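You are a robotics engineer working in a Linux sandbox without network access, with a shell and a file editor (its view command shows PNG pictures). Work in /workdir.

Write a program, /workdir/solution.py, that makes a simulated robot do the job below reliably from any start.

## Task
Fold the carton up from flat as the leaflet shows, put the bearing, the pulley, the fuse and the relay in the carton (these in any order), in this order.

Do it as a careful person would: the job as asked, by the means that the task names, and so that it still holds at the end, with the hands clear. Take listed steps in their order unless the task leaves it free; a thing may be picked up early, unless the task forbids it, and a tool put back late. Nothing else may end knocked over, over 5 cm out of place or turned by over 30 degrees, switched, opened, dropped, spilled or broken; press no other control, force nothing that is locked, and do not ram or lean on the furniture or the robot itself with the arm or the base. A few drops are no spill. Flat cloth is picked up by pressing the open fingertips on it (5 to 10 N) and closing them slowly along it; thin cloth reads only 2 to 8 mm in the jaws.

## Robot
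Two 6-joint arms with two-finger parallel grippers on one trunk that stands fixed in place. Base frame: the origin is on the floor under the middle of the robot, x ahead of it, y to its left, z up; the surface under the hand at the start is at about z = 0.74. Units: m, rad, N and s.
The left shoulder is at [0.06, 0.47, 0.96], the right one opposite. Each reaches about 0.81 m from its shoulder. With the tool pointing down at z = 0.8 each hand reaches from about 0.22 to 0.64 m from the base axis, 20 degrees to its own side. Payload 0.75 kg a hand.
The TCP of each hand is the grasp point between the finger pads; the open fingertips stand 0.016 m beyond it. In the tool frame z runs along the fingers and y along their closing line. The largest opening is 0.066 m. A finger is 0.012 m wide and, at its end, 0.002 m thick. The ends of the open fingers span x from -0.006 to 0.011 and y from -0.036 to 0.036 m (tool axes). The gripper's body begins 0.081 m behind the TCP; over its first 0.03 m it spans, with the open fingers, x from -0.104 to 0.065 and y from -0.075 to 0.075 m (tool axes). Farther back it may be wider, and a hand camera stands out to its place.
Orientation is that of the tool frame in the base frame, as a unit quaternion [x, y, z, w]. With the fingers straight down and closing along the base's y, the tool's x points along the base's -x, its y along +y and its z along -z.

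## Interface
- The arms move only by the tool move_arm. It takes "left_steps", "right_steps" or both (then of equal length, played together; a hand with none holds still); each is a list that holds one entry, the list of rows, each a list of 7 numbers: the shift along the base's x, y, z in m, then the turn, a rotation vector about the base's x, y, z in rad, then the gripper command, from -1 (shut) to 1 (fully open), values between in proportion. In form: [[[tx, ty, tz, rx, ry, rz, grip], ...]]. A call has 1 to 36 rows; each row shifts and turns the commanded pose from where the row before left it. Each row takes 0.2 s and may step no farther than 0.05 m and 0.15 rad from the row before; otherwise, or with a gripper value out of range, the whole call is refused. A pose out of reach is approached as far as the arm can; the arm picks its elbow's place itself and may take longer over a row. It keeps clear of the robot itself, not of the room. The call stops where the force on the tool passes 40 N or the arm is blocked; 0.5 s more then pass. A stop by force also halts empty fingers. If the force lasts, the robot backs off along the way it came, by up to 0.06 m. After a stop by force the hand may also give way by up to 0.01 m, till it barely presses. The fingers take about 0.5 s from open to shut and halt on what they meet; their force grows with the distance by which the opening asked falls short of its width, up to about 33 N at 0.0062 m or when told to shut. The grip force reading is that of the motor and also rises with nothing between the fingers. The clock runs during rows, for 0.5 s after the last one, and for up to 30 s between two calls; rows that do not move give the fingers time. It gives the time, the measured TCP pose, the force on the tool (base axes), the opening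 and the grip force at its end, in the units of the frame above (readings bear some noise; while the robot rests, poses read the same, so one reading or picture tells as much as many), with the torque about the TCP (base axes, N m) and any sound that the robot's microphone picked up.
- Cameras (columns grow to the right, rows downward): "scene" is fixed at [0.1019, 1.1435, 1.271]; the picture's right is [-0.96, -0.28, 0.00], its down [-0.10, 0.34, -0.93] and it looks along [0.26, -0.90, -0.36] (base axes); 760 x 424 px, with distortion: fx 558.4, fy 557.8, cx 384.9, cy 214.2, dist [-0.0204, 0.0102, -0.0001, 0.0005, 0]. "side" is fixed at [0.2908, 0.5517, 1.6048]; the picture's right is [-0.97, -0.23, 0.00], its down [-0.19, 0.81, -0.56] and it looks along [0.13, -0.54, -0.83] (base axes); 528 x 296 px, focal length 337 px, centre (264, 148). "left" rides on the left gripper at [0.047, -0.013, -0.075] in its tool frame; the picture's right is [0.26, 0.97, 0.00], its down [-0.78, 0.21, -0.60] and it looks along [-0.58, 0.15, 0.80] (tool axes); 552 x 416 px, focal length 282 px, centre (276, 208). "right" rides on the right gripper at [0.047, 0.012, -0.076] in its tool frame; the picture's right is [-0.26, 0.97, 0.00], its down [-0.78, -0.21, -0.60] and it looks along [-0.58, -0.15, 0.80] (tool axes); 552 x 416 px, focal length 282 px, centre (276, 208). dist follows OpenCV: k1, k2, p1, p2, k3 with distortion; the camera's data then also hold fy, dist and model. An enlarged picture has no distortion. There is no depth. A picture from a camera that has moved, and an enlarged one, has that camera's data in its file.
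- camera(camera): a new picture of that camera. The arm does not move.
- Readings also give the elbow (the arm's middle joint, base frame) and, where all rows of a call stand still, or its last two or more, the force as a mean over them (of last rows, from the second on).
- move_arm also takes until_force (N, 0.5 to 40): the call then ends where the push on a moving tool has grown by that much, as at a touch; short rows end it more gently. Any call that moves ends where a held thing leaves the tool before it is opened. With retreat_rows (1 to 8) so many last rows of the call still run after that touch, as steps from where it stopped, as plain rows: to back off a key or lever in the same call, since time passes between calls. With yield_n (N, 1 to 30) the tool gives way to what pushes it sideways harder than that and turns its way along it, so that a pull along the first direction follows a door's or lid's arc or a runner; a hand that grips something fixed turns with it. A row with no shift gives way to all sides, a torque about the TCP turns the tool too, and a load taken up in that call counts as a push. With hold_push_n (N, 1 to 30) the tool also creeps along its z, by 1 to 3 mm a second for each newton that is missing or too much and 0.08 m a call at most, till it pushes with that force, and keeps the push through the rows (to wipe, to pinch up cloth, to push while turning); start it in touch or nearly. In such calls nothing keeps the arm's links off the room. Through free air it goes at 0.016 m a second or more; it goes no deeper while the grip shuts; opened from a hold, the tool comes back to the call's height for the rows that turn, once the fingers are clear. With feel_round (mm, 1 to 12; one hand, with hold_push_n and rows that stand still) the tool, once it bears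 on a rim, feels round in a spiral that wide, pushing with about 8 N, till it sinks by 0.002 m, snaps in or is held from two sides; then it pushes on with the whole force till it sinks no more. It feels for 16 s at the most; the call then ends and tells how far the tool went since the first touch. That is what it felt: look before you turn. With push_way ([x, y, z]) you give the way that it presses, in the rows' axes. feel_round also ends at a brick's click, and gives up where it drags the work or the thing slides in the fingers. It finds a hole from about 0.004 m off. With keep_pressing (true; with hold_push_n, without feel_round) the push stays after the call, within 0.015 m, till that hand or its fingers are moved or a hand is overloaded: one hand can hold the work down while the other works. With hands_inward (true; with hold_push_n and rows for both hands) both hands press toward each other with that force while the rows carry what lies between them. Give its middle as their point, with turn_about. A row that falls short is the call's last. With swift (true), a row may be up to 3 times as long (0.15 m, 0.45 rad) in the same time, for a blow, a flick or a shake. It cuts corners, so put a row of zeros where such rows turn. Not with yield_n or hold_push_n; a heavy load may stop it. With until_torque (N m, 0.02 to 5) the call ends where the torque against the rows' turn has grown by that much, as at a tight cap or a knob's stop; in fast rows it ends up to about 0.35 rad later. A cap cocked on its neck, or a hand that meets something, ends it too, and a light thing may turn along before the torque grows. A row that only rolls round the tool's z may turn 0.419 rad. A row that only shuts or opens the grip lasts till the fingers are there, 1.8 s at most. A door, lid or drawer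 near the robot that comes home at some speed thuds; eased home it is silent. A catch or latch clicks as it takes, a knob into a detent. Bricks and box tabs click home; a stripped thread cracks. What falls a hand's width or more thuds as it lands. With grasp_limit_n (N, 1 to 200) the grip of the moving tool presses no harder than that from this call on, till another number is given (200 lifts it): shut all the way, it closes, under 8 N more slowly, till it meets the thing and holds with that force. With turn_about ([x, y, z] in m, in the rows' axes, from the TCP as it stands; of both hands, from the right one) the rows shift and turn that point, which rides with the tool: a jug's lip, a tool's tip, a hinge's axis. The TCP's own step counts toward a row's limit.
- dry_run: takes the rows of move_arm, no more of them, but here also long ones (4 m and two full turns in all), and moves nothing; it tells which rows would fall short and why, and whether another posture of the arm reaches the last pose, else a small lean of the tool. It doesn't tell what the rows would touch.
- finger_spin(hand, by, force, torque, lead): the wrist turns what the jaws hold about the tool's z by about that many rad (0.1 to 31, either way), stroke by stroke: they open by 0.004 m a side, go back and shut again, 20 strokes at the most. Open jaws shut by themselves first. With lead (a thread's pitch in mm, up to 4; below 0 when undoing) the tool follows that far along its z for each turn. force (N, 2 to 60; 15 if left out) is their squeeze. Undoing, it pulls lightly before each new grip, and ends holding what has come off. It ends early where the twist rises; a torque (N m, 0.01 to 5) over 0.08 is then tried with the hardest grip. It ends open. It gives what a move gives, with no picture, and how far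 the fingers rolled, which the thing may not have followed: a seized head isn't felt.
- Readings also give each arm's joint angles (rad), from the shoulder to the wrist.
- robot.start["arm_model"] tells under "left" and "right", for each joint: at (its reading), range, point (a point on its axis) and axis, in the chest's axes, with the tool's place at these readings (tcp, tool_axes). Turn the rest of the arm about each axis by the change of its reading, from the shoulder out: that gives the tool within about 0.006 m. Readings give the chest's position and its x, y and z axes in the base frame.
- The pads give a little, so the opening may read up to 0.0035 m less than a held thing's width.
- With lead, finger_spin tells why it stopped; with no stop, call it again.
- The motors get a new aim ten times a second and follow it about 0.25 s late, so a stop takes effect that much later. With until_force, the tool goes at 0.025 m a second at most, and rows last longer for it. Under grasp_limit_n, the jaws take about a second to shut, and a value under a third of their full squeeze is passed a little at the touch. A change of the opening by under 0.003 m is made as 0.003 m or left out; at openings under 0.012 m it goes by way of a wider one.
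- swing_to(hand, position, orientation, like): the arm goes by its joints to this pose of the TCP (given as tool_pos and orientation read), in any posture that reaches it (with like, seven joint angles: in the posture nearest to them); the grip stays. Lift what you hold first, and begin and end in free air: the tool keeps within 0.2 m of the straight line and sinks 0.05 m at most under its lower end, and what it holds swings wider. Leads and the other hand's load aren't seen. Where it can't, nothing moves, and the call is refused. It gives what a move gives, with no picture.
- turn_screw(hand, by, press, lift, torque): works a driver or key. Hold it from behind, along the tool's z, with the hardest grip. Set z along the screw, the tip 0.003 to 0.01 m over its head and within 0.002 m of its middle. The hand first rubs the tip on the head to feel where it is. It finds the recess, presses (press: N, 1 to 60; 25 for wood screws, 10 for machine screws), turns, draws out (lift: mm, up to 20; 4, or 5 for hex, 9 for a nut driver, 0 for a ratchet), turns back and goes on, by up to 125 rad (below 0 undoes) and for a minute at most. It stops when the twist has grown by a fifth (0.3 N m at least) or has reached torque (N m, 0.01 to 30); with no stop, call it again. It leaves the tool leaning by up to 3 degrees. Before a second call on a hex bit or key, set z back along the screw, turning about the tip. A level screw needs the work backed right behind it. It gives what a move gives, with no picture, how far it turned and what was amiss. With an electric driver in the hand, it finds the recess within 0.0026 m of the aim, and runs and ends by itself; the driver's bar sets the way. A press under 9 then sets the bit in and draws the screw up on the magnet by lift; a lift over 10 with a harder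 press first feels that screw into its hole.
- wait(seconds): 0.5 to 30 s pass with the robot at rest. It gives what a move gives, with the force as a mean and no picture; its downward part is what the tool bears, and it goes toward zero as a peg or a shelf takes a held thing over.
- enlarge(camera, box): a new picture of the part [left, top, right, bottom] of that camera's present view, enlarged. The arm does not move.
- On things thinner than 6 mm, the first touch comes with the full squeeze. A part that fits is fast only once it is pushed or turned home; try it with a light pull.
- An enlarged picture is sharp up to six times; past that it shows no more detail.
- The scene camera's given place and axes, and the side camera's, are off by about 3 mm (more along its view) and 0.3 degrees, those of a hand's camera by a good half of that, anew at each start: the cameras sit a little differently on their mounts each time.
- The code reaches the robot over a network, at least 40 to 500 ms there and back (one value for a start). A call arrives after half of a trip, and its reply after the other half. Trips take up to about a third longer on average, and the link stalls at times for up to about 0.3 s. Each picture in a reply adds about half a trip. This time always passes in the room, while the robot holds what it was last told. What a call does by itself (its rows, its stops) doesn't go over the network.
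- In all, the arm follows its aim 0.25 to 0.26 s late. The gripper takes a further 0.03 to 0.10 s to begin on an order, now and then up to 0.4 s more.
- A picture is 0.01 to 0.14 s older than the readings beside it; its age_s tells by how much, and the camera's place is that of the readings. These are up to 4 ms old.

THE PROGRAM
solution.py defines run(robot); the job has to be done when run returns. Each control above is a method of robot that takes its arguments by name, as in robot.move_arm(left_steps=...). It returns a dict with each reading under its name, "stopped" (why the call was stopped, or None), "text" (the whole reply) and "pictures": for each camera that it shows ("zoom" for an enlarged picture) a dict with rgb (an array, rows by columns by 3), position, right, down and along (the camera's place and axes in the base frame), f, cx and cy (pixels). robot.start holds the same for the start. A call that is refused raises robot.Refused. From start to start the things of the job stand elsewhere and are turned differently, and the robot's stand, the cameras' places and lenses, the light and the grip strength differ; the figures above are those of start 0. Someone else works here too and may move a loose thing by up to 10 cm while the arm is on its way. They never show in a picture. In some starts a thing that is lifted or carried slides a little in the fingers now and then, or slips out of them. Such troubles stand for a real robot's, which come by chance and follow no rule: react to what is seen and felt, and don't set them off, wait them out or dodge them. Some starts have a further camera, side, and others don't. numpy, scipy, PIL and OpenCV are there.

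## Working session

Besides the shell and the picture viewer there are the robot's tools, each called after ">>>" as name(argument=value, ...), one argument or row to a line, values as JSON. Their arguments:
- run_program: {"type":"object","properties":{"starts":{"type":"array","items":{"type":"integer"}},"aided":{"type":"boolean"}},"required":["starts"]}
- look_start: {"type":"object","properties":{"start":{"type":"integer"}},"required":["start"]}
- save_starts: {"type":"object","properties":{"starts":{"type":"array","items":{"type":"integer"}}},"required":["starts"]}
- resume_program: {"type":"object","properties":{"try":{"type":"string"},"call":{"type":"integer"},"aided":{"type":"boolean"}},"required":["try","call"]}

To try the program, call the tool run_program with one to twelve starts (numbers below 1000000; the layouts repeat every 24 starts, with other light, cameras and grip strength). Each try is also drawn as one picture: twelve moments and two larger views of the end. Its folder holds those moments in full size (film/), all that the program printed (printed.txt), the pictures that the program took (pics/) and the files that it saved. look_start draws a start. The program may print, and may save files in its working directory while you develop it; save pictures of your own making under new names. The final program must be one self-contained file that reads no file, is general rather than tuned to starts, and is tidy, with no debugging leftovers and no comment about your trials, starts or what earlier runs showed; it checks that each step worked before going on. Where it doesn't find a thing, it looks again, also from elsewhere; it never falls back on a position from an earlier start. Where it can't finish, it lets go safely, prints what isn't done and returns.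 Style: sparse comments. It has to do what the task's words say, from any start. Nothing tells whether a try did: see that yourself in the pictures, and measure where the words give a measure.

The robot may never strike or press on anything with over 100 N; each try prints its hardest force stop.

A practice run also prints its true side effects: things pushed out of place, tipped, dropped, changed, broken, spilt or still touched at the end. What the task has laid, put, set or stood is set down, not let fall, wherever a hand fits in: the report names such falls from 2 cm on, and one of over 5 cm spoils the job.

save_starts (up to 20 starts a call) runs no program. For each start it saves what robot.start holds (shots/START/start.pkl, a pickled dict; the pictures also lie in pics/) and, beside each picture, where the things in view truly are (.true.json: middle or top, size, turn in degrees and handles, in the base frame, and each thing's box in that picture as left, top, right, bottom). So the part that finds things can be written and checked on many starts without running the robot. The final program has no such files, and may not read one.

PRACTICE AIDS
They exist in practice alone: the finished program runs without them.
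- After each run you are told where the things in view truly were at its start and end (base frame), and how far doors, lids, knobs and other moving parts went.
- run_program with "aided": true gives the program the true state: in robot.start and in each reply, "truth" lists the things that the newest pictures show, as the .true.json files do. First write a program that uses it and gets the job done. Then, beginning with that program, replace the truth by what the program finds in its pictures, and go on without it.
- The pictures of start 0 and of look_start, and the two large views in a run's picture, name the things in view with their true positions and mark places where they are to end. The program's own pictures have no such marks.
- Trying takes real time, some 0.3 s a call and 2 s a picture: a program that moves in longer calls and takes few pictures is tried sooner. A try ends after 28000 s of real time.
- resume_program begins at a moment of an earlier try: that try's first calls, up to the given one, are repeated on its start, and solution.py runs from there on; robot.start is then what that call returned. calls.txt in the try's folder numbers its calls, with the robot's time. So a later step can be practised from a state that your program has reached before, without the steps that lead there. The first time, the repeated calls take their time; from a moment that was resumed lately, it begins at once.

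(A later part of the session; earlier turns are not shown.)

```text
The carton is folded and holds all four parts.

start 210: the program ran to its end; ended at 769 s after 470 calls; force stops 0; side effects: none; picture: runs/094_start210/film.png
truly, at the start (base frame, m): carton middle [0.452, 0.069, 0.741], turned -90.0 degrees; bearing middle [0.371, 0.34, 0.75], turned -65.0 degrees; carton inside top [0.456, 0.069, 0.743], turned -90.0 degrees; pulley middle [0.547, 0.337, 0.755], turned 0.0 degrees; fuse middle [0.352, -0.235, 0.754], turned -25.0 degrees; relay middle [0.453, -0.266, 0.756], turned 180.0 degrees; carton left inner wall middle [0.453, 0.28, 0.741], turned to 0.0 degrees (shut 90.0, open 0.0); carton left wall top middle [0.453, 0.249, 0.741], turned to 0.0 degrees (shut 90.0, open 0.0); carton left outer wall middle [0.453, 0.216, 0.741], turned to 0.0 degrees (shut 90.0, open 0.0); carton left front ear middle [0.349, 0.219, 0.741], turned to 0.0 degrees (shut 90.0, open 0.0); carton right front ear middle [0.348, -0.08, 0.741], turned to 0.0 degrees (shut 90.0, open 0.0); carton left back ear middle [0.557, 0.218, 0.741], turned to 0.0 degrees (shut 90.0, open 0.0); carton right wall top middle [0.452, -0.111, 0.741], turned to 0.0 degrees (shut 90.0, open 0.0); carton right outer wall middle [0.452, -0.079, 0.741], turned to 0.0 degrees (shut 90.0, open 0.0); carton right inner wall middle [0.452, -0.143, 0.741], turned to 0.0 degrees (shut 90.0, open 0.0); carton front wall middle [0.347, 0.069, 0.741], turned to 0.0 degrees (shut 90.0, open 0.0)
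truly, at the end (base frame, m): carton middle [0.403, 0.004, 0.741], turned -88.0 degrees; bearing middle [0.363, 0.06, 0.753], turned -56.0 degrees; carton inside top [0.407, 0.005, 0.743], turned -88.0 degrees; pulley middle [0.429, 0.061, 0.758], turned 8.0 degrees; fuse middle [0.399, -0.054, 0.757], turned 2.0 degrees; relay middle [0.393, 0.005, 0.759], turned -180.0 degrees; carton right wall top middle [0.407, -0.111, 0.799], turned to 93.1 degrees (shut 90.0, open 0.0); carton left wall top middle [0.398, 0.119, 0.799], turned to 91.9 degrees (shut 90.0, open 0.0); carton right outer wall middle [0.407, -0.114, 0.771], turned to 89.5 degrees (shut 90.0, open 0.0); carton left outer wall middle [0.398, 0.123, 0.771], turned to 89.5 degrees (shut 90.0, open 0.0); carton right inner wall middle [0.407, -0.107, 0.771], turned to 86.2 degrees (shut 90.0, open 0.0); carton right front ear middle [0.365, -0.112, 0.77], turned to 89.6 degrees (shut 90.0, open 0.0); carton right back ear middle [0.449, -0.109, 0.77], turned to 89.6 degrees (shut 90.0, open 0.0); carton left inner wall middle [0.398, 0.116, 0.771], turned to 87.4 degrees (shut 90.0, open 0.0); carton left back ear middle [0.44, 0.121, 0.77], turned to 89.6 degrees (shut 90.0, open 0.0); carton left front ear middle [0.356, 0.118, 0.77], turned to 89.6 degrees (shut 90.0, open 0.0)
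truly, parts that move: carton left inner wall turns from 90 (shut) to 0 (open) degrees: 0 at the start, 0 to 112 on the way, 87.4 at the end; carton left wall top turns from 90 (shut) to 0 (open) degrees: 0 at the start, 0 to 99.3 on the way, 91.9 at the end; carton left outer wall turns from 90 (shut) to 0 (open) degrees: 0 at the start, -0.1 to 90.5 on the way, 89.5 at the end; carton left front ear turns from 90 (shut) to 0 (open) degrees: 0 at the start, -73.1 to 158 on the way, 89.6 at the end; carton right front ear turns from 90 (shut) to 0 (open) degrees: 0 at the start, -73.1 to 162.5 on the way, 89.6 at the end; carton left back ear turns from 90 (shut) to 0 (open) degrees: 0 at the start, -66.2 to 161.5 on the way, 89.6 at the end; carton right wall top turns from 90 (shut) to 0 (open) degrees: 0 at the start, -0.1 to 98.7 on the way, 93.1 at the end; carton right outer wall turns from 90 (shut) to 0 (open) degrees: 0 at the start, -2.1 to 90.5 on the way, 89.5 at the end
The carton is folded and holds all four parts.

start 211: the program ran to its end; ended at 811 s after 482 calls; force stops 0; side effects: none; picture: runs/094_start211/film.png
truly, at the start (base frame, m): carton middle [0.363, -0.002, 0.741], turned -58.0 degrees; bearing middle [0.414, 0.478, 0.75], turned -147.0 degrees; carton inside top [0.366, 0.0, 0.743], turned -58.0 degrees; pulley middle [0.295, 0.298, 0.755], turned -58.0 degrees; fuse middle [0.586, -0.299, 0.754], turned -26.0 degrees; relay middle [0.422, -0.449, 0.756], turned -137.0 degrees; carton right front ear middle [0.354, -0.184, 0.741], turned to 0.0 degrees (shut 90.0, open 0.0); carton right outer wall middle [0.441, -0.127, 0.741], turned to 0.0 degrees (shut 90.0, open 0.0); carton right wall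 top middle [0.458, -0.155, 0.741], turned to 0.0 degrees (shut 90.0, open 0.0); carton right inner wall middle [0.475, -0.182, 0.741], turned to 0.0 degrees (shut 90.0, open 0.0); carton left outer wall middle [0.285, 0.123, 0.741], turned to 0.0 degrees (shut 90.0, open 0.0); carton left back ear middle [0.372, 0.18, 0.741], turned to 0.0 degrees (shut 90.0, open 0.0); carton left wall top middle [0.268, 0.15, 0.741], turned to 0.0 degrees (shut 90.0, open 0.0); carton front wall middle [0.273, -0.058, 0.741], turned to 0.0 degrees (shut 90.0, open 0.0); carton left inner wall middle [0.251, 0.178, 0.741], turned to 0.0 degrees (shut 90.0, open 0.0); carton right back ear middle [0.53, -0.074, 0.741], turned to 0.0 degrees (shut 90.0, open 0.0)
truly, at the end (base frame, m): carton middle [0.394, -0.007, 0.741], turned -89.0 degrees; bearing middle [0.357, 0.051, 0.753], turned -129.0 degrees; carton inside top [0.398, -0.007, 0.743], turned -89.0 degrees; pulley middle [0.422, 0.049, 0.758], turned -74.0 degrees; fuse middle [0.394, -0.064, 0.757], turned 1.0 degrees; relay middle [0.385, -0.005, 0.759], turned -180.0 degrees; carton right wall top middle [0.397, -0.122, 0.799], turned to 93.0 degrees (shut 90.0, open 0.0); carton left wall top middle [0.392, 0.108, 0.799], turned to 92.8 degrees (shut 90.0, open 0.0); carton right outer wall middle [0.397, -0.126, 0.771], turned to 89.5 degrees (shut 90.0, open 0.0); carton left outer wall middle [0.392, 0.111, 0.771], turned to 89.5 degrees (shut 90.0, open 0.0); carton right inner wall middle [0.397, -0.119, 0.771], turned to 86.3 degrees (shut 90.0, open 0.0); carton left inner wall middle [0.392, 0.104, 0.771], turned to 86.5 degrees (shut 90.0, open 0.0); carton right front ear middle [0.355, -0.123, 0.77],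 turned to 89.6 degrees (shut 90.0, open 0.0); carton right back ear middle [0.439, -0.121, 0.77], turned to 89.6 degrees (shut 90.0, open 0.0); carton left back ear middle [0.434, 0.109, 0.77], turned to 89.6 degrees (shut 90.0, open 0.0); carton left front ear middle [0.35, 0.107, 0.77], turned to 89.6 degrees (shut 90.0, open 0.0)
truly, parts that move: carton right front ear turns from 90 (shut) to 0 (open) degrees: 0 at the start, -74.1 to 162.7 on the way, 89.6 at the end; carton right outer wall turns from 90 (shut) to 0 (open) degrees: 0 at the start, -2.1 to 90.5 on the way, 89.5 at the end; carton right wall top turns from 90 (shut) to 0 (open) degrees: 0 at the start, 0 to 99.8 on the way, 93 at the end; carton right inner wall turns from 90 (shut) to 0 (open) degrees: 0 at the start, -0.1 to 109.2 on the way, 86.3 at the end; carton left outer wall turns from 90 (shut) to 0 (open) degrees: 0 at the start, -0.1 to 90.5 on the way, 89.5 at the end; carton left back ear turns from 90 (shut) to 0 (open) degrees: 0 at the start, -64.7 to 160.9 on the way, 89.6 at the end; carton left wall top turns from 90 (shut) to 0 (open) degrees: 0 at the start, 0 to 98.2 on the way, 92.8 at the end; carton front wall turns from 90 (shut) to 0 (open) degrees: 0 at the start, 0 to 160.1 on the way, 89.3 at the end
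Trying to raise the front wall: the carton does not slide into place.
Trying to put the bearing in the carton: stopped in row 5 (left hand): the held thing left the tool.
Trying to put the bearing in the carton: stopped in row 6 (left hand): the held thing left the tool.
The carton is folded and holds all four parts.

start 212: the program ran to its end; ended at 902 s after 423 calls; force stops 0; side effects: none; picture: runs/094_start212/film.png
truly, at the start (base frame, m): carton middle [0.48, 0.051, 0.741], turned -119.0 degrees; bearing middle [0.575, 0.407, 0.75], turned -175.0 degrees; carton inside top [0.483, 0.049, 0.743], turned -119.0 degrees; pulley middle [0.386, 0.297, 0.755], turned 13.0 degrees; fuse middle [0.602, -0.366, 0.754], turned -69.0 degrees; relay middle [0.377, -0.419, 0.756], turned 149.0 degrees; carton front wall middle [0.388, 0.103, 0.741], turned to 0.0 degrees (shut 90.0, open 0.0); carton left front ear middle [0.461, 0.233, 0.741], turned to 0.0 degrees (shut 90.0, open 0.0); carton right inner wall middle [0.377, -0.134, 0.741], turned to 0.0 degrees (shut 90.0, open 0.0); carton right wall top middle [0.393, -0.106, 0.741], turned to 0.0 degrees (shut 90.0, open 0.0); carton left outer wall middle [0.551, 0.18, 0.741], turned to 0.0 degrees (shut 90.0, open 0.0); carton right outer wall middle [0.409, -0.078, 0.741], turned to 0.0 degrees (shut 90.0, open 0.0); carton right front ear middle [0.316, -0.029, 0.741], turned to 0.0 degrees (shut 90.0, open 0.0); carton left wall top middle [0.567, 0.209, 0.741], turned to 0.0 degrees (shut 90.0, open 0.0); carton left inner wall middle [0.583, 0.237, 0.741], turned to 0.0 degrees (shut 90.0, open 0.0); carton right back ear middle [0.499, -0.13, 0.741], turned to 0.0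 degrees (shut 90.0, open 0.0)
truly, at the end (base frame, m): carton middle [0.397, 0.0, 0.741], turned -88.0 degrees; bearing middle [0.357, 0.057, 0.753], turned -164.0 degrees; carton inside top [0.401, 0.0, 0.743], turned -88.0 degrees; pulley middle [0.423, 0.058, 0.758], turned 25.0 degrees; fuse middle [0.396, -0.057, 0.757], turned -176.0 degrees; relay middle [0.385, 0.0, 0.759], turned -176.0 degrees; carton right wall top middle [0.402, -0.115, 0.799], turned to 92.5 degrees (shut 90.0, open 0.0); carton left wall top middle [0.393, 0.115, 0.799], turned to 91.6 degrees (shut 90.0, open 0.0); carton right outer wall middle [0.402, -0.118, 0.771], turned to 89.5 degrees (shut 90.0, open 0.0); carton left outer wall middle [0.393, 0.118, 0.771], turned to 89.5 degrees (shut 90.0, open 0.0); carton right inner wall middle [0.402, -0.111, 0.771], turned to 86.8 degrees (shut 90.0, open 0.0); carton right front ear middle [0.36, -0.117, 0.77], turned to 89.6 degrees (shut 90.0, open 0.0); carton left inner wall middle [0.393, 0.111, 0.771], turned to 87.7 degrees (shut 90.0, open 0.0); carton left back ear middle [0.435, 0.117, 0.77], turned to 89.6 degrees (shut 90.0, open 0.0); carton left front ear middle [0.351, 0.113, 0.77], turned to 89.6 degrees (shut 90.0, open 0.0); carton right back ear middle [0.444, -0.113, 0.77], turned to 89.6 degrees (shut 90.0, open 0.0)
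truly, parts that move: carton front wall turns from 90 (shut) to 0 (open) degrees: 0 at the start, 0 to 160 on the way, 89.4 at the end; carton left front ear turns from 90 (shut) to 0 (open) degrees: 0 at the start, -74.1 to 161 on the way, 89.6 at the end; carton right inner wall turns from 90 (shut) to 0 (open) degrees: 0 at the start, 0 to 110.2 on the way, 86.8 at the end; carton right wall top turns from 90 (shut) to 0 (open) degrees: 0 at the start, 0 to 99.8 on the way, 92.5 at the end; carton left outer wall turns from 90 (shut) to 0 (open) degrees: 0 at the start, -0.1 to 90.5 on the way, 89.5 at the end; carton right outer wall turns from 90 (shut) to 0 (open) degrees: 0 at the start, -2.3 to 90.5 on the way, 89.5 at the end; carton right front ear turns from 90 (shut) to 0 (open) degrees: 0 at the start, -74.1 to 157.7 on the way, 89.6 at the end; carton left wall top turns from 90 (shut) to 0 (open) degrees: 0 at the start, 0 to 99.4 on the way, 91.6 at the end
Trying to move the fuse aside: the jaws missed the fuse.
The carton is folded and holds all four parts.

start 213: the program ran to its end; ended at 812 s after 448 calls; force stops 1, the hardest at 40 N; side effects: none; picture: runs/094_start213/film.png
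truly, at the start (base frame, m): carton middle [0.356, 0.002, 0.741], turned 58.0 degrees; bearing middle [0.26, 0.397, 0.75], turned 109.0 degrees; carton inside top [0.353, 0.004, 0.743], turned 58.0 degrees; pulley middle [0.345, 0.313, 0.755], turned -39.0 degrees; fuse middle [0.263, -0.28, 0.754], turned -62.0 degrees; relay middle [0.624, -0.345, 0.756], turned -46.0 degrees; carton left front ear middle [0.365, -0.18, 0.741], turned to 0.0 degrees (shut 90.0, open 0.0); carton right back ear middle [0.348, 0.184, 0.741], turned to 0.0 degrees (shut 90.0, open 0.0); carton left outer wall middle [0.278, -0.123, 0.741], turned to 0.0 degrees (shut 90.0, open 0.0); carton back wall middle [0.267, 0.058, 0.741], turned to 0.0 degrees (shut 90.0, open 0.0); carton left wall top middle [0.261, -0.15, 0.741], turned to 0.0 degrees (shut 90.0, open 0.0); carton right outer wall middle [0.435, 0.127, 0.741], turned to 0.0 degrees (shut 90.0, open 0.0); carton left inner wall middle [0.244, -0.177, 0.741], turned to 0.0 degrees (shut 90.0, open 0.0); carton right wall top middle [0.452, 0.154, 0.741], turned to 0.0 degrees (shut 90.0, open 0.0); carton front wall middle [0.446, -0.054, 0.741], turned to 0.0 degrees (shut 90.0, open 0.0); carton right inner wall middle [0.469, 0.181, 0.741], turned to 0.0 degrees (shut 90.0, open 0.0)
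truly, at the end (base frame, m): carton middle [0.391, 0.0, 0.741], turned 92.0 degrees; bearing middle [0.354, 0.056, 0.753], turned 131.0 degrees; carton inside top [0.387, 0.0, 0.743], turned 92.0 degrees; pulley middle [0.419, 0.058, 0.758], turned -31.0 degrees; fuse middle [0.387, -0.059, 0.757], turned 3.0 degrees; relay middle [0.394, -0.001, 0.759], turned 1.0 degrees; carton left wall top middle [0.394, -0.115, 0.799], turned to 92.5 degrees (shut 90.0, open 0.0); carton right wall top middle [0.388, 0.116, 0.799], turned to 91.8 degrees (shut 90.0, open 0.0); carton left outer wall middle [0.394, -0.118, 0.771], turned to 89.5 degrees (shut 90.0, open 0.0); carton right outer wall middle [0.388, 0.119, 0.771], turned to 89.5 degrees (shut 90.0, open 0.0); carton left inner wall middle [0.394, -0.111, 0.771], turned to 86.8 degrees (shut 90.0, open 0.0); carton right inner wall middle [0.388, 0.112, 0.771], turned to 87.5 degrees (shut 90.0, open 0.0); carton left back ear middle [0.352, -0.116, 0.77], turned to 89.6 degrees (shut 90.0, open 0.0); carton right front ear middle [0.43, 0.117, 0.77], turned to 89.6 degrees (shut 90.0, open 0.0); carton right back ear middle [0.346, 0.114, 0.77], turned to 89.6 degrees (shut 90.0, open 0.0); carton back wall middle [0.314, -0.002, 0.771], turned to 89.4 degrees (shut 90.0, open 0.0)
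truly, parts that move: carton left front ear turns from 90 (shut) to 0 (open) degrees: 0 at the start, -71.4 to 162.9 on the way, 89.6 at the end; carton right back ear turns from 90 (shut) to 0 (open) degrees: 0 at the start, -74 to 162.9 on the way, 89.6 at the end; carton left outer wall turns from 90 (shut) to 0 (open) degrees: 0 at the start, -2.3 to 90.4 on the way, 89.5 at the end; carton back wall turns from 90 (shut) to 0 (open) degrees: 0 at the start, 0 to 160.1 on the way, 89.4 at the end; carton left wall top turns from 90 (shut) to 0 (open) degrees: 0 at the start, 0 to 98.8 on the way, 92.5 at the end; carton right outer wall turns from 90 (shut) to 0 (open) degrees: 0 at the start, -0.1 to 90.5 on the way, 89.5 at the end; carton left inner wall turns from 90 (shut) to 0 (open) degrees: 0 at the start, 0 to 110.2 on the way, 86.8 at the end; carton right wall top turns from 90 (shut) to 0 (open) degrees: 0 at the start, 0 to 98.5 on the way, 91.8 at the end
Trying to roll the left end over: stopped in row 2 (left hand): the force on the tool passed its limit at 40 N (the readings are from after the stop).
The carton is folded and holds all four parts.

start 214: the program ran to its end; ended at 710 s after 418 calls; force stops 0; side effects: none; picture: runs/094_start214/film.png
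truly, at the start (base frame, m): carton middle [0.387, 0.041, 0.741], turned -87.0 degrees; bearing middle [0.319, 0.31, 0.75], turned -17.0 degrees; carton inside top [0.391, 0.041, 0.743], turned -87.0 degrees; pulley middle [0.31, 0.403, 0.755], turned -13.0 degrees; fuse middle [0.399, -0.374, 0.754], turned 105.0 degrees; relay middle [0.625, -0.201, 0.756], turned 36.0 degrees; carton left outer wall middle [0.379, 0.188, 0.741], turned to 0.0 degrees (shut 90.0, open 0.0); carton left wall top middle [0.378, 0.22, 0.741], turned to 0.0 degrees (shut 90.0, open 0.0); carton left inner wall middle [0.376, 0.252, 0.741], turned to 0.0 degrees (shut 90.0, open 0.0); carton left front ear middle [0.275, 0.185, 0.741], turned to 0.0 degrees (shut 90.0, open 0.0); carton left back ear middle [0.483, 0.195, 0.741], turned to 0.0 degrees (shut 90.0, open 0.0); carton front wall middle [0.281, 0.035, 0.741], turned to 0.0 degrees (shut 90.0, open 0.0); carton back wall middle [0.492, 0.046, 0.741], turned to 0.0 degrees (shut 90.0, open 0.0); carton right front ear middle [0.291, -0.114, 0.741], turned to 0.0 degrees (shut 90.0, open 0.0); carton right outer wall middle [0.395, -0.107, 0.741], turned to 0.0 degrees (shut 90.0, open 0.0); carton right wall top middle [0.396, -0.139, 0.741], turned to 0.0 degrees (shut 90.0, open 0.0)
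truly, at the end (base frame, m): carton middle [0.398, 0.004, 0.741], turned -87.0 degrees; bearing middle [0.358, 0.059, 0.753], turned -11.0 degrees; carton inside top [0.402, 0.004, 0.743], turned -87.0 degrees; pulley middle [0.426, 0.063, 0.758], turned 6.0 degrees; fuse middle [0.396, -0.058, 0.757], turned 2.0 degrees; relay middle [0.403, -0.001, 0.759], turned 2.0 degrees; carton left wall top middle [0.392, 0.119, 0.799], turned to 91.7 degrees (shut 90.0, open 0.0); carton right wall top middle [0.403, -0.111, 0.799], turned to 91.8 degrees (shut 90.0, open 0.0); carton left outer wall middle [0.392, 0.122, 0.771], turned to 89.5 degrees (shut 90.0, open 0.0); carton right outer wall middle [0.404, -0.115, 0.771], turned to 89.5 degrees (shut 90.0, open 0.0); carton left inner wall middle [0.392, 0.115, 0.771], turned to 87.6 degrees (shut 90.0, open 0.0); carton right inner wall middle [0.403, -0.107, 0.771], turned to 87.5 degrees (shut 90.0, open 0.0); carton left back ear middle [0.434, 0.121, 0.77], turned to 89.6 degrees (shut 90.0, open 0.0); carton right front ear middle [0.361, -0.113, 0.77], turned to 89.6 degrees (shut 90.0, open 0.0); carton left front ear middle [0.35, 0.117, 0.77], turned to 89.6 degrees (shut 90.0, open 0.0); carton right back ear middle [0.446, -0.109, 0.77], turned to 89.6 degrees (shut 90.0, open 0.0)
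truly, parts that move: carton left outer wall turns from 90 (shut) to 0 (open) degrees: 0 at the start, -0.1 to 90.5 on the way, 89.5 at the end; carton left wall top turns from 90 (shut) to 0 (open) degrees: 0 at the start, 0 to 98.5 on the way, 91.7 at the end; carton left inner wall turns from 90 (shut) to 0 (open) degrees: 0 at the start, -0.1 to 111.4 on the way, 87.6 at the end; carton left front ear turns from 90 (shut) to 0 (open) degrees: 0 at the start, -71.1 to 162.6 on the way, 89.6 at the end; carton left back ear turns from 90 (shut) to 0 (open) degrees: 0 at the start, -65.9 to 161.7 on the way, 89.6 at the end; carton front wall turns from 90 (shut) to 0 (open) degrees: 0 at the start, 0 to 159.4 on the way, 89.3 at the end; carton back wall turns from 90 (shut) to 0 (open) degrees: 0 at the start, 0 to 158.8 on the way, 89.3 at the end; carton right front ear turns from 90 (shut) to 0 (open) degrees: 0 at the start, -71.1 to 162.1 on the way, 89.6 at the end
The carton is folded and holds all four parts.

start 215: the program ran to its end; ended at 989 s after 466 calls; force stops 0; side effects: none; picture: runs/094_start215/film.png
truly, at the start (base frame, m): carton middle [0.465, 0.088, 0.741], turned -101.0 degrees; bearing middle [0.316, 0.353, 0.75], turned 84.0 degrees; carton inside top [0.469, 0.088, 0.743], turned -101.0 degrees; pulley middle [0.542, 0.345, 0.755], turned -56.0 degrees; fuse middle [0.462, -0.309, 0.754], turned 44.0 degrees; relay middle [0.592, -0.282, 0.756], turned 54.0 degrees; carton left front ear middle [0.393, 0.256, 0.741], turned to 0.0 degrees (shut 90.0, open 0.0); carton left outer wall middle [0.495, 0.233, 0.741], turned to 0.0 degrees (shut 90.0, open 0.0); carton left wall top middle [0.501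, 0.265, 0.741], turned to 0.0 degrees (shut 90.0, open 0.0); carton left inner wall middle [0.507, 0.296, 0.741], turned to 0.0 degrees (shut 90.0, open 0.0); carton left back ear middle [0.597, 0.214, 0.741], turned to 0.0 degrees (shut 90.0, open 0.0); carton right front ear middle [0.334, -0.038, 0.741], turned to 0.0 degrees (shut 90.0, open 0.0); carton front wall middle [0.362, 0.109, 0.741], turned to 0.0 degrees (shut 90.0, open 0.0); carton right wall top middle [0.43, -0.088, 0.741], turned to 0.0 degrees (shut 90.0, open 0.0); carton right inner wall middle [0.424, -0.119, 0.741], turned to 0.0 degrees (shut 90.0, open 0.0); carton right outer wall middle [0.436, -0.056, 0.741], turned to 0.0 degrees (shut 90.0, open 0.0)
truly, at the end (base frame, m): carton middle [0.394, 0.0, 0.741], turned -89.0 degrees; bearing middle [0.359, 0.057, 0.753], turned 96.0 degrees; carton inside top [0.398, 0.001, 0.743], turned -89.0 degrees; pulley middle [0.424, 0.058, 0.758], turned -50.0 degrees; fuse middle [0.391, -0.058, 0.757], turned 1.0 degrees; relay middle [0.399, -0.002, 0.759], turned 1.0 degrees; carton right wall top middle [0.397, -0.115, 0.799], turned to 93.3 degrees (shut 90.0, open 0.0); carton left wall top middle [0.392, 0.116, 0.799], turned to 92.6 degrees (shut 90.0, open 0.0); carton right outer wall middle [0.397, -0.118, 0.771], turned to 89.5 degrees (shut 90.0, open 0.0); carton left outer wall middle [0.391, 0.119, 0.771], turned to 89.5 degrees (shut 90.0, open 0.0); carton right inner wall middle [0.396, -0.111, 0.771], turned to 85.9 degrees (shut 90.0, open 0.0); carton left inner wall middle [0.392, 0.112, 0.771], turned to 86.7 degrees (shut 90.0, open 0.0); carton right front ear middle [0.354, -0.116, 0.77], turned to 89.6 degrees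 (shut 90.0, open 0.0); carton left back ear middle [0.434, 0.116, 0.77], turned to 89.6 degrees (shut 90.0, open 0.0); carton right back ear middle [0.439, -0.114, 0.77], turned to 89.6 degrees (shut 90.0, open 0.0); carton left front ear middle [0.349, 0.115, 0.77], turned to 89.6 degrees (shut 90.0, open 0.0)
truly, parts that move: carton left front ear turns from 90 (shut) to 0 (open) degrees: 0 at the start, -75.5 to 160.9 on the way, 89.6 at the end; carton left outer wall turns from 90 (shut) to 0 (open) degrees: 0 at the start, -0.1 to 90.5 on the way, 89.5 at the end; carton left wall top turns from 90 (shut) to 0 (open) degrees: 0 at the start, 0 to 98.9 on the way, 92.6 at the end; carton left inner wall turns from 90 (shut) to 0 (open) degrees: 0 at the start, -0.1 to 110.9 on the way, 86.7 at the end; carton left back ear turns from 90 (shut) to 0 (open) degrees: 0 at the start, -67.7 to 163 on the way, 89.6 at the end; carton right front ear turns from 90 (shut) to 0 (open) degrees: 0 at the start, -75.5 to 162.5 on the way, 89.6 at the end; carton front wall turns from 90 (shut) to 0 (open) degrees: 0 at the start, 0 to 160.4 on the way, 89.4 at the end; carton right wall top turns from 90 (shut) to 0 (open) degrees: 0 at the start, 0 to 98.7 on the way, 93.3 at the end
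Trying to move the fuse aside: the jaws missed the fuse.
The carton is folded and holds all four parts.
```

```bash
cd /workdir; cmp solution.py old/v94/solution.py && echo same; grep -n "#" solution.py | cut -c1-150; sed -n 1,40p solution.py
```

```text
same
112:        # The pose reads finer than the joint angles do.
230:        # Overexposure takes the colour out.
690:        # Card that brushes both fingers passes for a held thing.
1001:                # Past upright, the bent ear props the base up under the holding hand until it slips.
1006:        # From here on the ears are levered back, which takes much more force.
1051:        # The holding fingers also keep the wall from leaning in, or its ear would catch on the flat end.
1081:        # A harder push would bend the inner crease instead of the top one.
1099:            # An ear that stands too far out wedges the wall.
1282:            # A part that has slid down in the jaws stands early.
1399:    # Packing a part again only looks, if it still lies in the carton.
"""Folds a roll-end tray carton from its flat blank and puts four parts in it."""
import itertools
import re

import cv2
import numpy as np
from scipy.ndimage import map_coordinates
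from scipy.optimize import least_squares
from scipy.spatial.transform import Rotation

X, Y, Z = np.eye(3)
NONE = np.zeros(3)
TABLE = 0.74
OPEN = 0.066
THICK = 0.003
SIDES = (-1, 1)
ALOFT = np.array([-np.inf, -np.inf, TABLE + 0.125])
STAY = (None, None, None)
CELL = 0.004
GRID = np.array([[(x, y, TABLE) for y in np.arange(-0.7, 0.7, CELL)] for x in np.arange(0.12, 0.86, CELL)])


class Setback(Exception):
    """A step did not go as planned."""


def sin(degrees):
    return np.sin(np.radians(degrees))


def cos(degrees):
    return np.cos(np.radians(degrees))


def tan(degrees):
    return np.tan(np.radians(degrees))


def norm(vector):
    return float(np.linalg.norm(vector))
```

View /workdir/runs/094_start211/film.png

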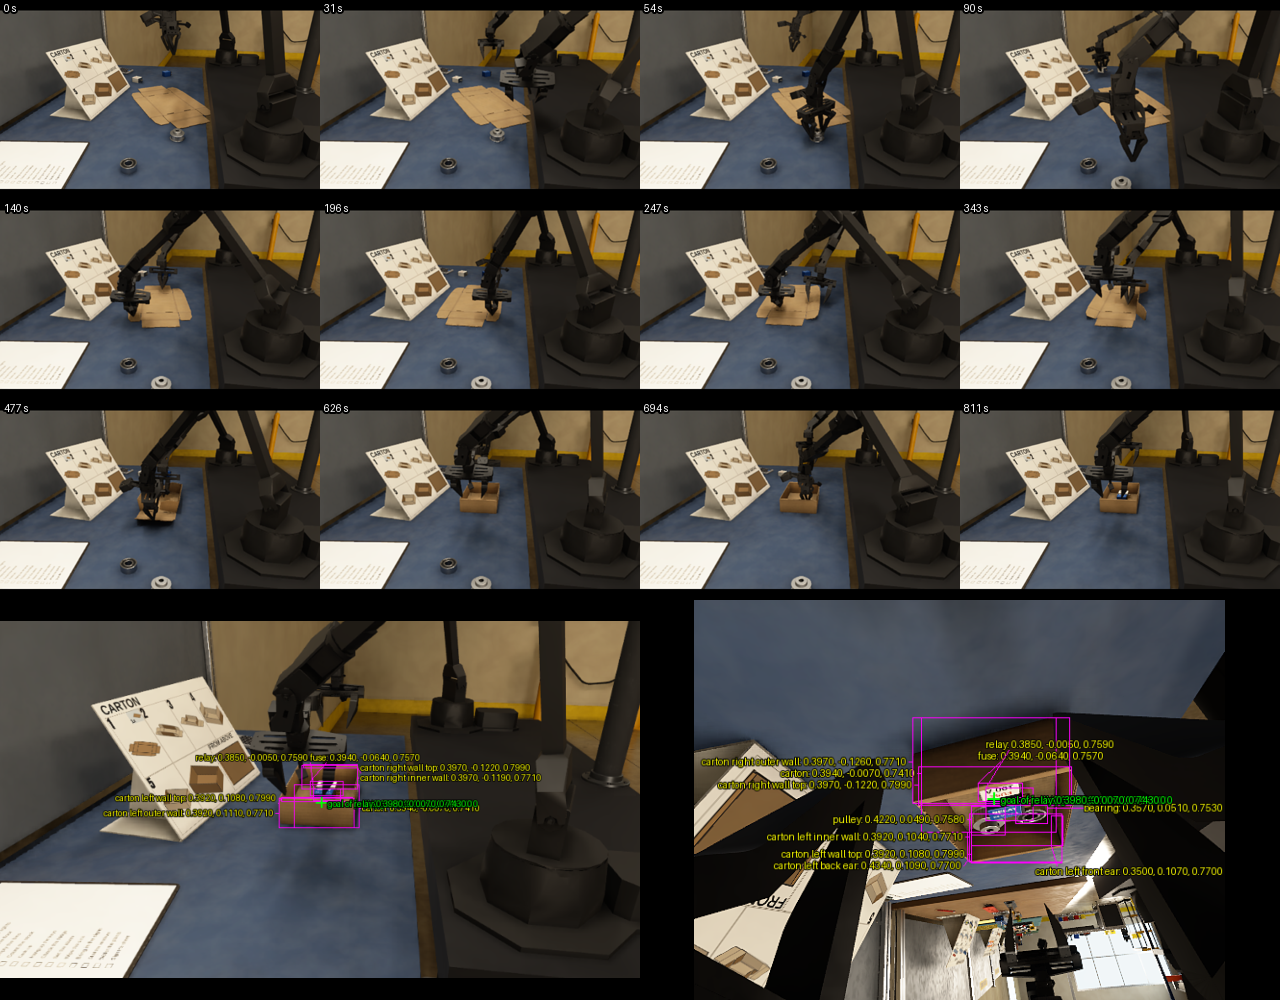

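>>> run_program(
  starts=[216,217,218,219,220,221,222,223,224,225,226,227],
)

```text
start 216: the program ran to its end; ended at 825 s after 475 calls; force stops 0; side effects: none; picture: runs/095_start216/film.png
truly, at the start (base frame, m): carton middle [0.379, 0.028, 0.741], turned -77.0 degrees; bearing middle [0.432, 0.333, 0.75], turned 131.0 degrees; carton inside top [0.383, 0.029, 0.743], turned -77.0 degrees; pulley middle [0.65, 0.175, 0.755], turned 73.0 degrees; fuse middle [0.265, -0.358, 0.754], turned 30.0 degrees; relay middle [0.457, -0.311, 0.756], turned -82.0 degrees; carton left outer wall middle [0.346, 0.171, 0.741], turned to 0.0 degrees (shut 90.0, open 0.0); carton left wall top middle [0.339, 0.203, 0.741], turned to 0.0 degrees (shut 90.0, open 0.0); carton left front ear middle [0.244, 0.15, 0.741], turned to 0.0 degrees (shut 90.0, open 0.0); carton front wall middle [0.276, 0.004, 0.741], turned to 0.0 degrees (shut 90.0, open 0.0); carton left inner wall middle [0.332, 0.234, 0.741], turned to 0.0 degrees (shut 90.0, open 0.0); carton left back ear middle [0.447, 0.197, 0.741], turned to 0.0 degrees (shut 90.0, open 0.0); carton back wall middle [0.482, 0.051, 0.741], turned to 0.0 degrees (shut 90.0, open 0.0); carton right inner wall middle [0.426, -0.179, 0.741], turned to 0.0 degrees (shut 90.0, open 0.0); carton right wall top middle [0.419, -0.148, 0.741], turned to 0.0 degrees (shut 90.0, open 0.0); carton right front ear middle [0.311, -0.141, 0.741], turned to 0.0 degrees (shut 90.0, open 0.0)
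truly, at the end (base frame, m): carton middle [0.394, -0.002, 0.741], turned -87.0 degrees; bearing middle [0.355, 0.052, 0.753], turned 139.0 degrees; carton inside top [0.398, -0.001, 0.743], turned -87.0 degrees; pulley middle [0.417, 0.055, 0.758], turned 86.0 degrees; fuse middle [0.394, -0.06, 0.757], turned 2.0 degrees; relay middle [0.402, -0.002, 0.759], turned 0.0 degrees; carton right wall top middle [0.4, -0.117, 0.799], turned to 92.9 degrees (shut 90.0, open 0.0); carton left wall top middle [0.387, 0.113, 0.799], turned to 92.2 degrees (shut 90.0, open 0.0); carton right outer wall middle [0.4, -0.12, 0.771], turned to 89.5 degrees (shut 90.0, open 0.0); carton left outer wall middle [0.387, 0.117, 0.771], turned to 89.5 degrees (shut 90.0, open 0.0); carton right inner wall middle [0.4, -0.113, 0.771], turned to 86.4 degrees (shut 90.0, open 0.0); carton right front ear middle [0.358, -0.119, 0.77], turned to 89.6 degrees (shut 90.0, open 0.0); carton left inner wall middle [0.388, 0.11, 0.771], turned to 87.1 degrees (shut 90.0, open 0.0); carton right back ear middle [0.442, -0.114, 0.77], turned to 89.6 degrees (shut 90.0, open 0.0); carton left back ear middle [0.43, 0.116, 0.77], turned to 89.6 degrees (shut 90.0, open 0.0); carton left front ear middle [0.345, 0.111, 0.77], turned to 89.6 degrees (shut 90.0, open 0.0)
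truly, parts that move: carton left outer wall turns from 90 (shut) to 0 (open) degrees: 0 at the start, -0.1 to 90.5 on the way, 89.5 at the end; carton left wall top turns from 90 (shut) to 0 (open) degrees: 0 at the start, 0 to 98.9 on the way, 92.2 at the end; carton left front ear turns from 90 (shut) to 0 (open) degrees: 0 at the start, -74 to 163.6 on the way, 89.6 at the end; carton front wall turns from 90 (shut) to 0 (open) degrees: 0 at the start, -0.1 to 160.1 on the way, 89.3 at the end; carton left inner wall turns from 90 (shut) to 0 (open) degrees: 0 at the start, 0 to 109.9 on the way, 87.1 at the end; carton left back ear turns from 90 (shut) to 0 (open) degrees: 0 at the start, -67.4 to 160 on the way, 89.6 at the end; carton back wall turns from 90 (shut) to 0 (open) degrees: 0 at the start, 0 to 159 on the way, 89.3 at the end; carton right inner wall turns from 90 (shut) to 0 (open) degrees: 0 at the start, 0 to 110.3 on the way, 86.4 at the end
Trying to move the fuse aside: the jaws missed the fuse.
Trying to put the fuse in the carton: stopped in row 4 (right hand): the held thing left the tool.
The carton is folded and holds all four parts.

start 217: the program ran to its end; ended at 751 s after 432 calls; force stops 0; side effects: none; picture: runs/095_start217/film.png
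truly, at the start (base frame, m): carton middle [0.515, -0.008, 0.741], turned -92.0 degrees; bearing middle [0.648, 0.268, 0.75], turned 8.0 degrees; carton inside top [0.519, -0.008, 0.743], turned -92.0 degrees; pulley middle [0.471, 0.318, 0.755], turned 171.0 degrees; fuse middle [0.408, -0.442, 0.754], turned -135.0 degrees; relay middle [0.593, -0.323, 0.756], turned 159.0 degrees; carton right front ear middle [0.404, -0.153, 0.741], turned to 0.0 degrees (shut 90.0, open 0.0); carton left front ear middle [0.416, 0.146, 0.741], turned to 0.0 degrees (shut 90.0, open 0.0); carton right inner wall middle [0.506, -0.219, 0.741], turned to 0.0 degrees (shut 90.0, open 0.0); carton right wall top middle [0.507, -0.187, 0.741], turned to 0.0 degrees (shut 90.0, open 0.0); carton right outer wall middle [0.509, -0.155, 0.741], turned to 0.0 degrees (shut 90.0, open 0.0); carton front wall middle [0.409, -0.003, 0.741], turned to 0.0 degrees (shut 90.0, open 0.0); carton left outer wall middle [0.521, 0.14, 0.741], turned to 0.0 degrees (shut 90.0, open 0.0); carton left wall top middle [0.522, 0.172, 0.741], turned to 0.0 degrees (shut 90.0, open 0.0); carton left inner wall middle [0.523, 0.204, 0.741], turned to 0.0 degrees (shut 90.0, open 0.0); carton right back ear middle [0.613, -0.161, 0.741], turned to 0.0 degrees (shut 90.0, open 0.0)
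truly, at the end (base frame, m): carton middle [0.394, -0.007, 0.741], turned -88.0 degrees; bearing middle [0.353, 0.048, 0.753], turned 16.0 degrees; carton inside top [0.398, -0.007, 0.743], turned -88.0 degrees; pulley middle [0.418, 0.052, 0.758], turned -178.0 degrees; fuse middle [0.394, -0.066, 0.757], turned -178.0 degrees; relay middle [0.385, -0.01, 0.759], turned -178.0 degrees; carton right wall top middle [0.399, -0.122, 0.799], turned to 92.5 degrees (shut 90.0, open 0.0); carton left wall top middle [0.39, 0.108, 0.8], turned to 86.0 degrees (shut 90.0, open 0.0); carton right outer wall middle [0.399, -0.125, 0.771], turned to 89.5 degrees (shut 90.0, open 0.0); carton left outer wall middle [0.389, 0.111, 0.771], turned to 89.5 degrees (shut 90.0, open 0.0); carton right inner wall middle [0.399, -0.118, 0.771], turned to 86.7 degrees (shut 90.0, open 0.0); carton left inner wall middle [0.39, 0.104, 0.771], turned to 93.3 degrees (shut 90.0, open 0.0); carton right back ear middle [0.441, -0.12, 0.77], turned to 89.6 degrees (shut 90.0, open 0.0); carton left back ear middle [0.432, 0.11, 0.77], turned to 89.6 degrees (shut 90.0, open 0.0); carton left front ear middle [0.347, 0.106, 0.77], turned to 89.6 degrees (shut 90.0, open 0.0); carton front wall middle [0.318, -0.01, 0.771], turned to 89.4 degrees (shut 90.0, open 0.0)
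truly, parts that move: carton right front ear turns from 90 (shut) to 0 (open) degrees: 0 at the start, -75.2 to 161.5 on the way, 89.6 at the end; carton left front ear turns from 90 (shut) to 0 (open) degrees: 0 at the start, -75.2 to 160.5 on the way, 89.6 at the end; carton right inner wall turns from 90 (shut) to 0 (open) degrees: 0 at the start, 0 to 109.3 on the way, 86.7 at the end; carton right wall top turns from 90 (shut) to 0 (open) degrees: 0 at the start, 0 to 98.5 on the way, 92.5 at the end; carton right outer wall turns from 90 (shut) to 0 (open) degrees: 0 at the start, -3.1 to 90.5 on the way, 89.5 at the end; carton front wall turns from 90 (shut) to 0 (open) degrees: 0 at the start, 0 to 160.3 on the way, 89.4 at the end; carton left outer wall turns from 90 (shut) to 0 (open) degrees: 0 at the start, -0.1 to 90.5 on the way, 89.5 at the end; carton left wall top turns from 90 (shut) to 0 (open) degrees: 0 at the start, 0 to 99.4 on the way, 86 at the end
The carton is folded and holds all four parts.

start 218: the program ran to its end; ended at 762 s after 456 calls; force stops 0; side effects: none; picture: runs/095_start218/film.png
truly, at the start (base frame, m): carton middle [0.488, 0.025, 0.741], turned -107.0 degrees; bearing middle [0.485, 0.424, 0.75], turned -37.0 degrees; carton inside top [0.492, 0.024, 0.743], turned -107.0 degrees; pulley middle [0.416, 0.273, 0.755], turned 101.0 degrees; fuse middle [0.407, -0.311, 0.754], turned 73.0 degrees; relay middle [0.567, -0.322, 0.756], turned -113.0 degrees; carton left front ear middle [0.431, 0.198, 0.741], turned to 0.0 degrees (shut 90.0, open 0.0); carton right front ear middle [0.346, -0.089, 0.741], turned to 0.0 degrees (shut 90.0, open 0.0); carton front wall middle [0.387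, 0.055, 0.741], turned to 0.0 degrees (shut 90.0, open 0.0); carton right inner wall middle [0.428, -0.178, 0.741], turned to 0.0 degrees (shut 90.0, open 0.0); carton right wall top middle [0.437, -0.148, 0.741], turned to 0.0 degrees (shut 90.0, open 0.0); carton left outer wall middle [0.53, 0.166, 0.741], turned to 0.0 degrees (shut 90.0, open 0.0); carton right outer wall middle [0.446, -0.117, 0.741], turned to 0.0 degrees (shut 90.0, open 0.0); carton left wall top middle [0.539, 0.197, 0.741], turned to 0.0 degrees (shut 90.0, open 0.0); carton left inner wall middle [0.548, 0.228, 0.741], turned to 0.0 degrees (shut 90.0, open 0.0); carton right back ear middle [0.545, -0.148, 0.741], turned to 0.0 degrees (shut 90.0, open 0.0)
truly, at the end (base frame, m): carton middle [0.392, -0.004, 0.741], turned -89.0 degrees; bearing middle [0.355, 0.052, 0.753], turned -29.0 degrees; carton inside top [0.396, -0.004, 0.743], turned -89.0 degrees; pulley middle [0.419, 0.05, 0.758], turned 112.0 degrees; fuse middle [0.391, -0.062, 0.757], turned 2.0 degrees; relay middle [0.381, -0.006, 0.759], turned -180.0 degrees; carton right wall top middle [0.394, -0.12, 0.799], turned to 92.4 degrees (shut 90.0, open 0.0); carton left wall top middle [0.389, 0.111, 0.799], turned to 93.0 degrees (shut 90.0, open 0.0); carton right outer wall middle [0.394, -0.123, 0.771], turned to 89.5 degrees (shut 90.0, open 0.0); carton left outer wall middle [0.389, 0.114, 0.771], turned to 89.5 degrees (shut 90.0, open 0.0); carton right inner wall middle [0.394, -0.116, 0.771], turned to 86.9 degrees (shut 90.0, open 0.0); carton left inner wall middle [0.389, 0.107, 0.771], turned to 86.3 degrees (shut 90.0, open 0.0); carton right front ear middle [0.352, -0.12, 0.77], turned to 89.6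 degrees (shut 90.0, open 0.0); carton left back ear middle [0.431, 0.112, 0.77], turned to 89.6 degrees (shut 90.0, open 0.0); carton right back ear middle [0.436, -0.119, 0.77], turned to 89.6 degrees (shut 90.0, open 0.0); carton left front ear middle [0.347, 0.11, 0.77], turned to 89.6 degrees (shut 90.0, open 0.0)
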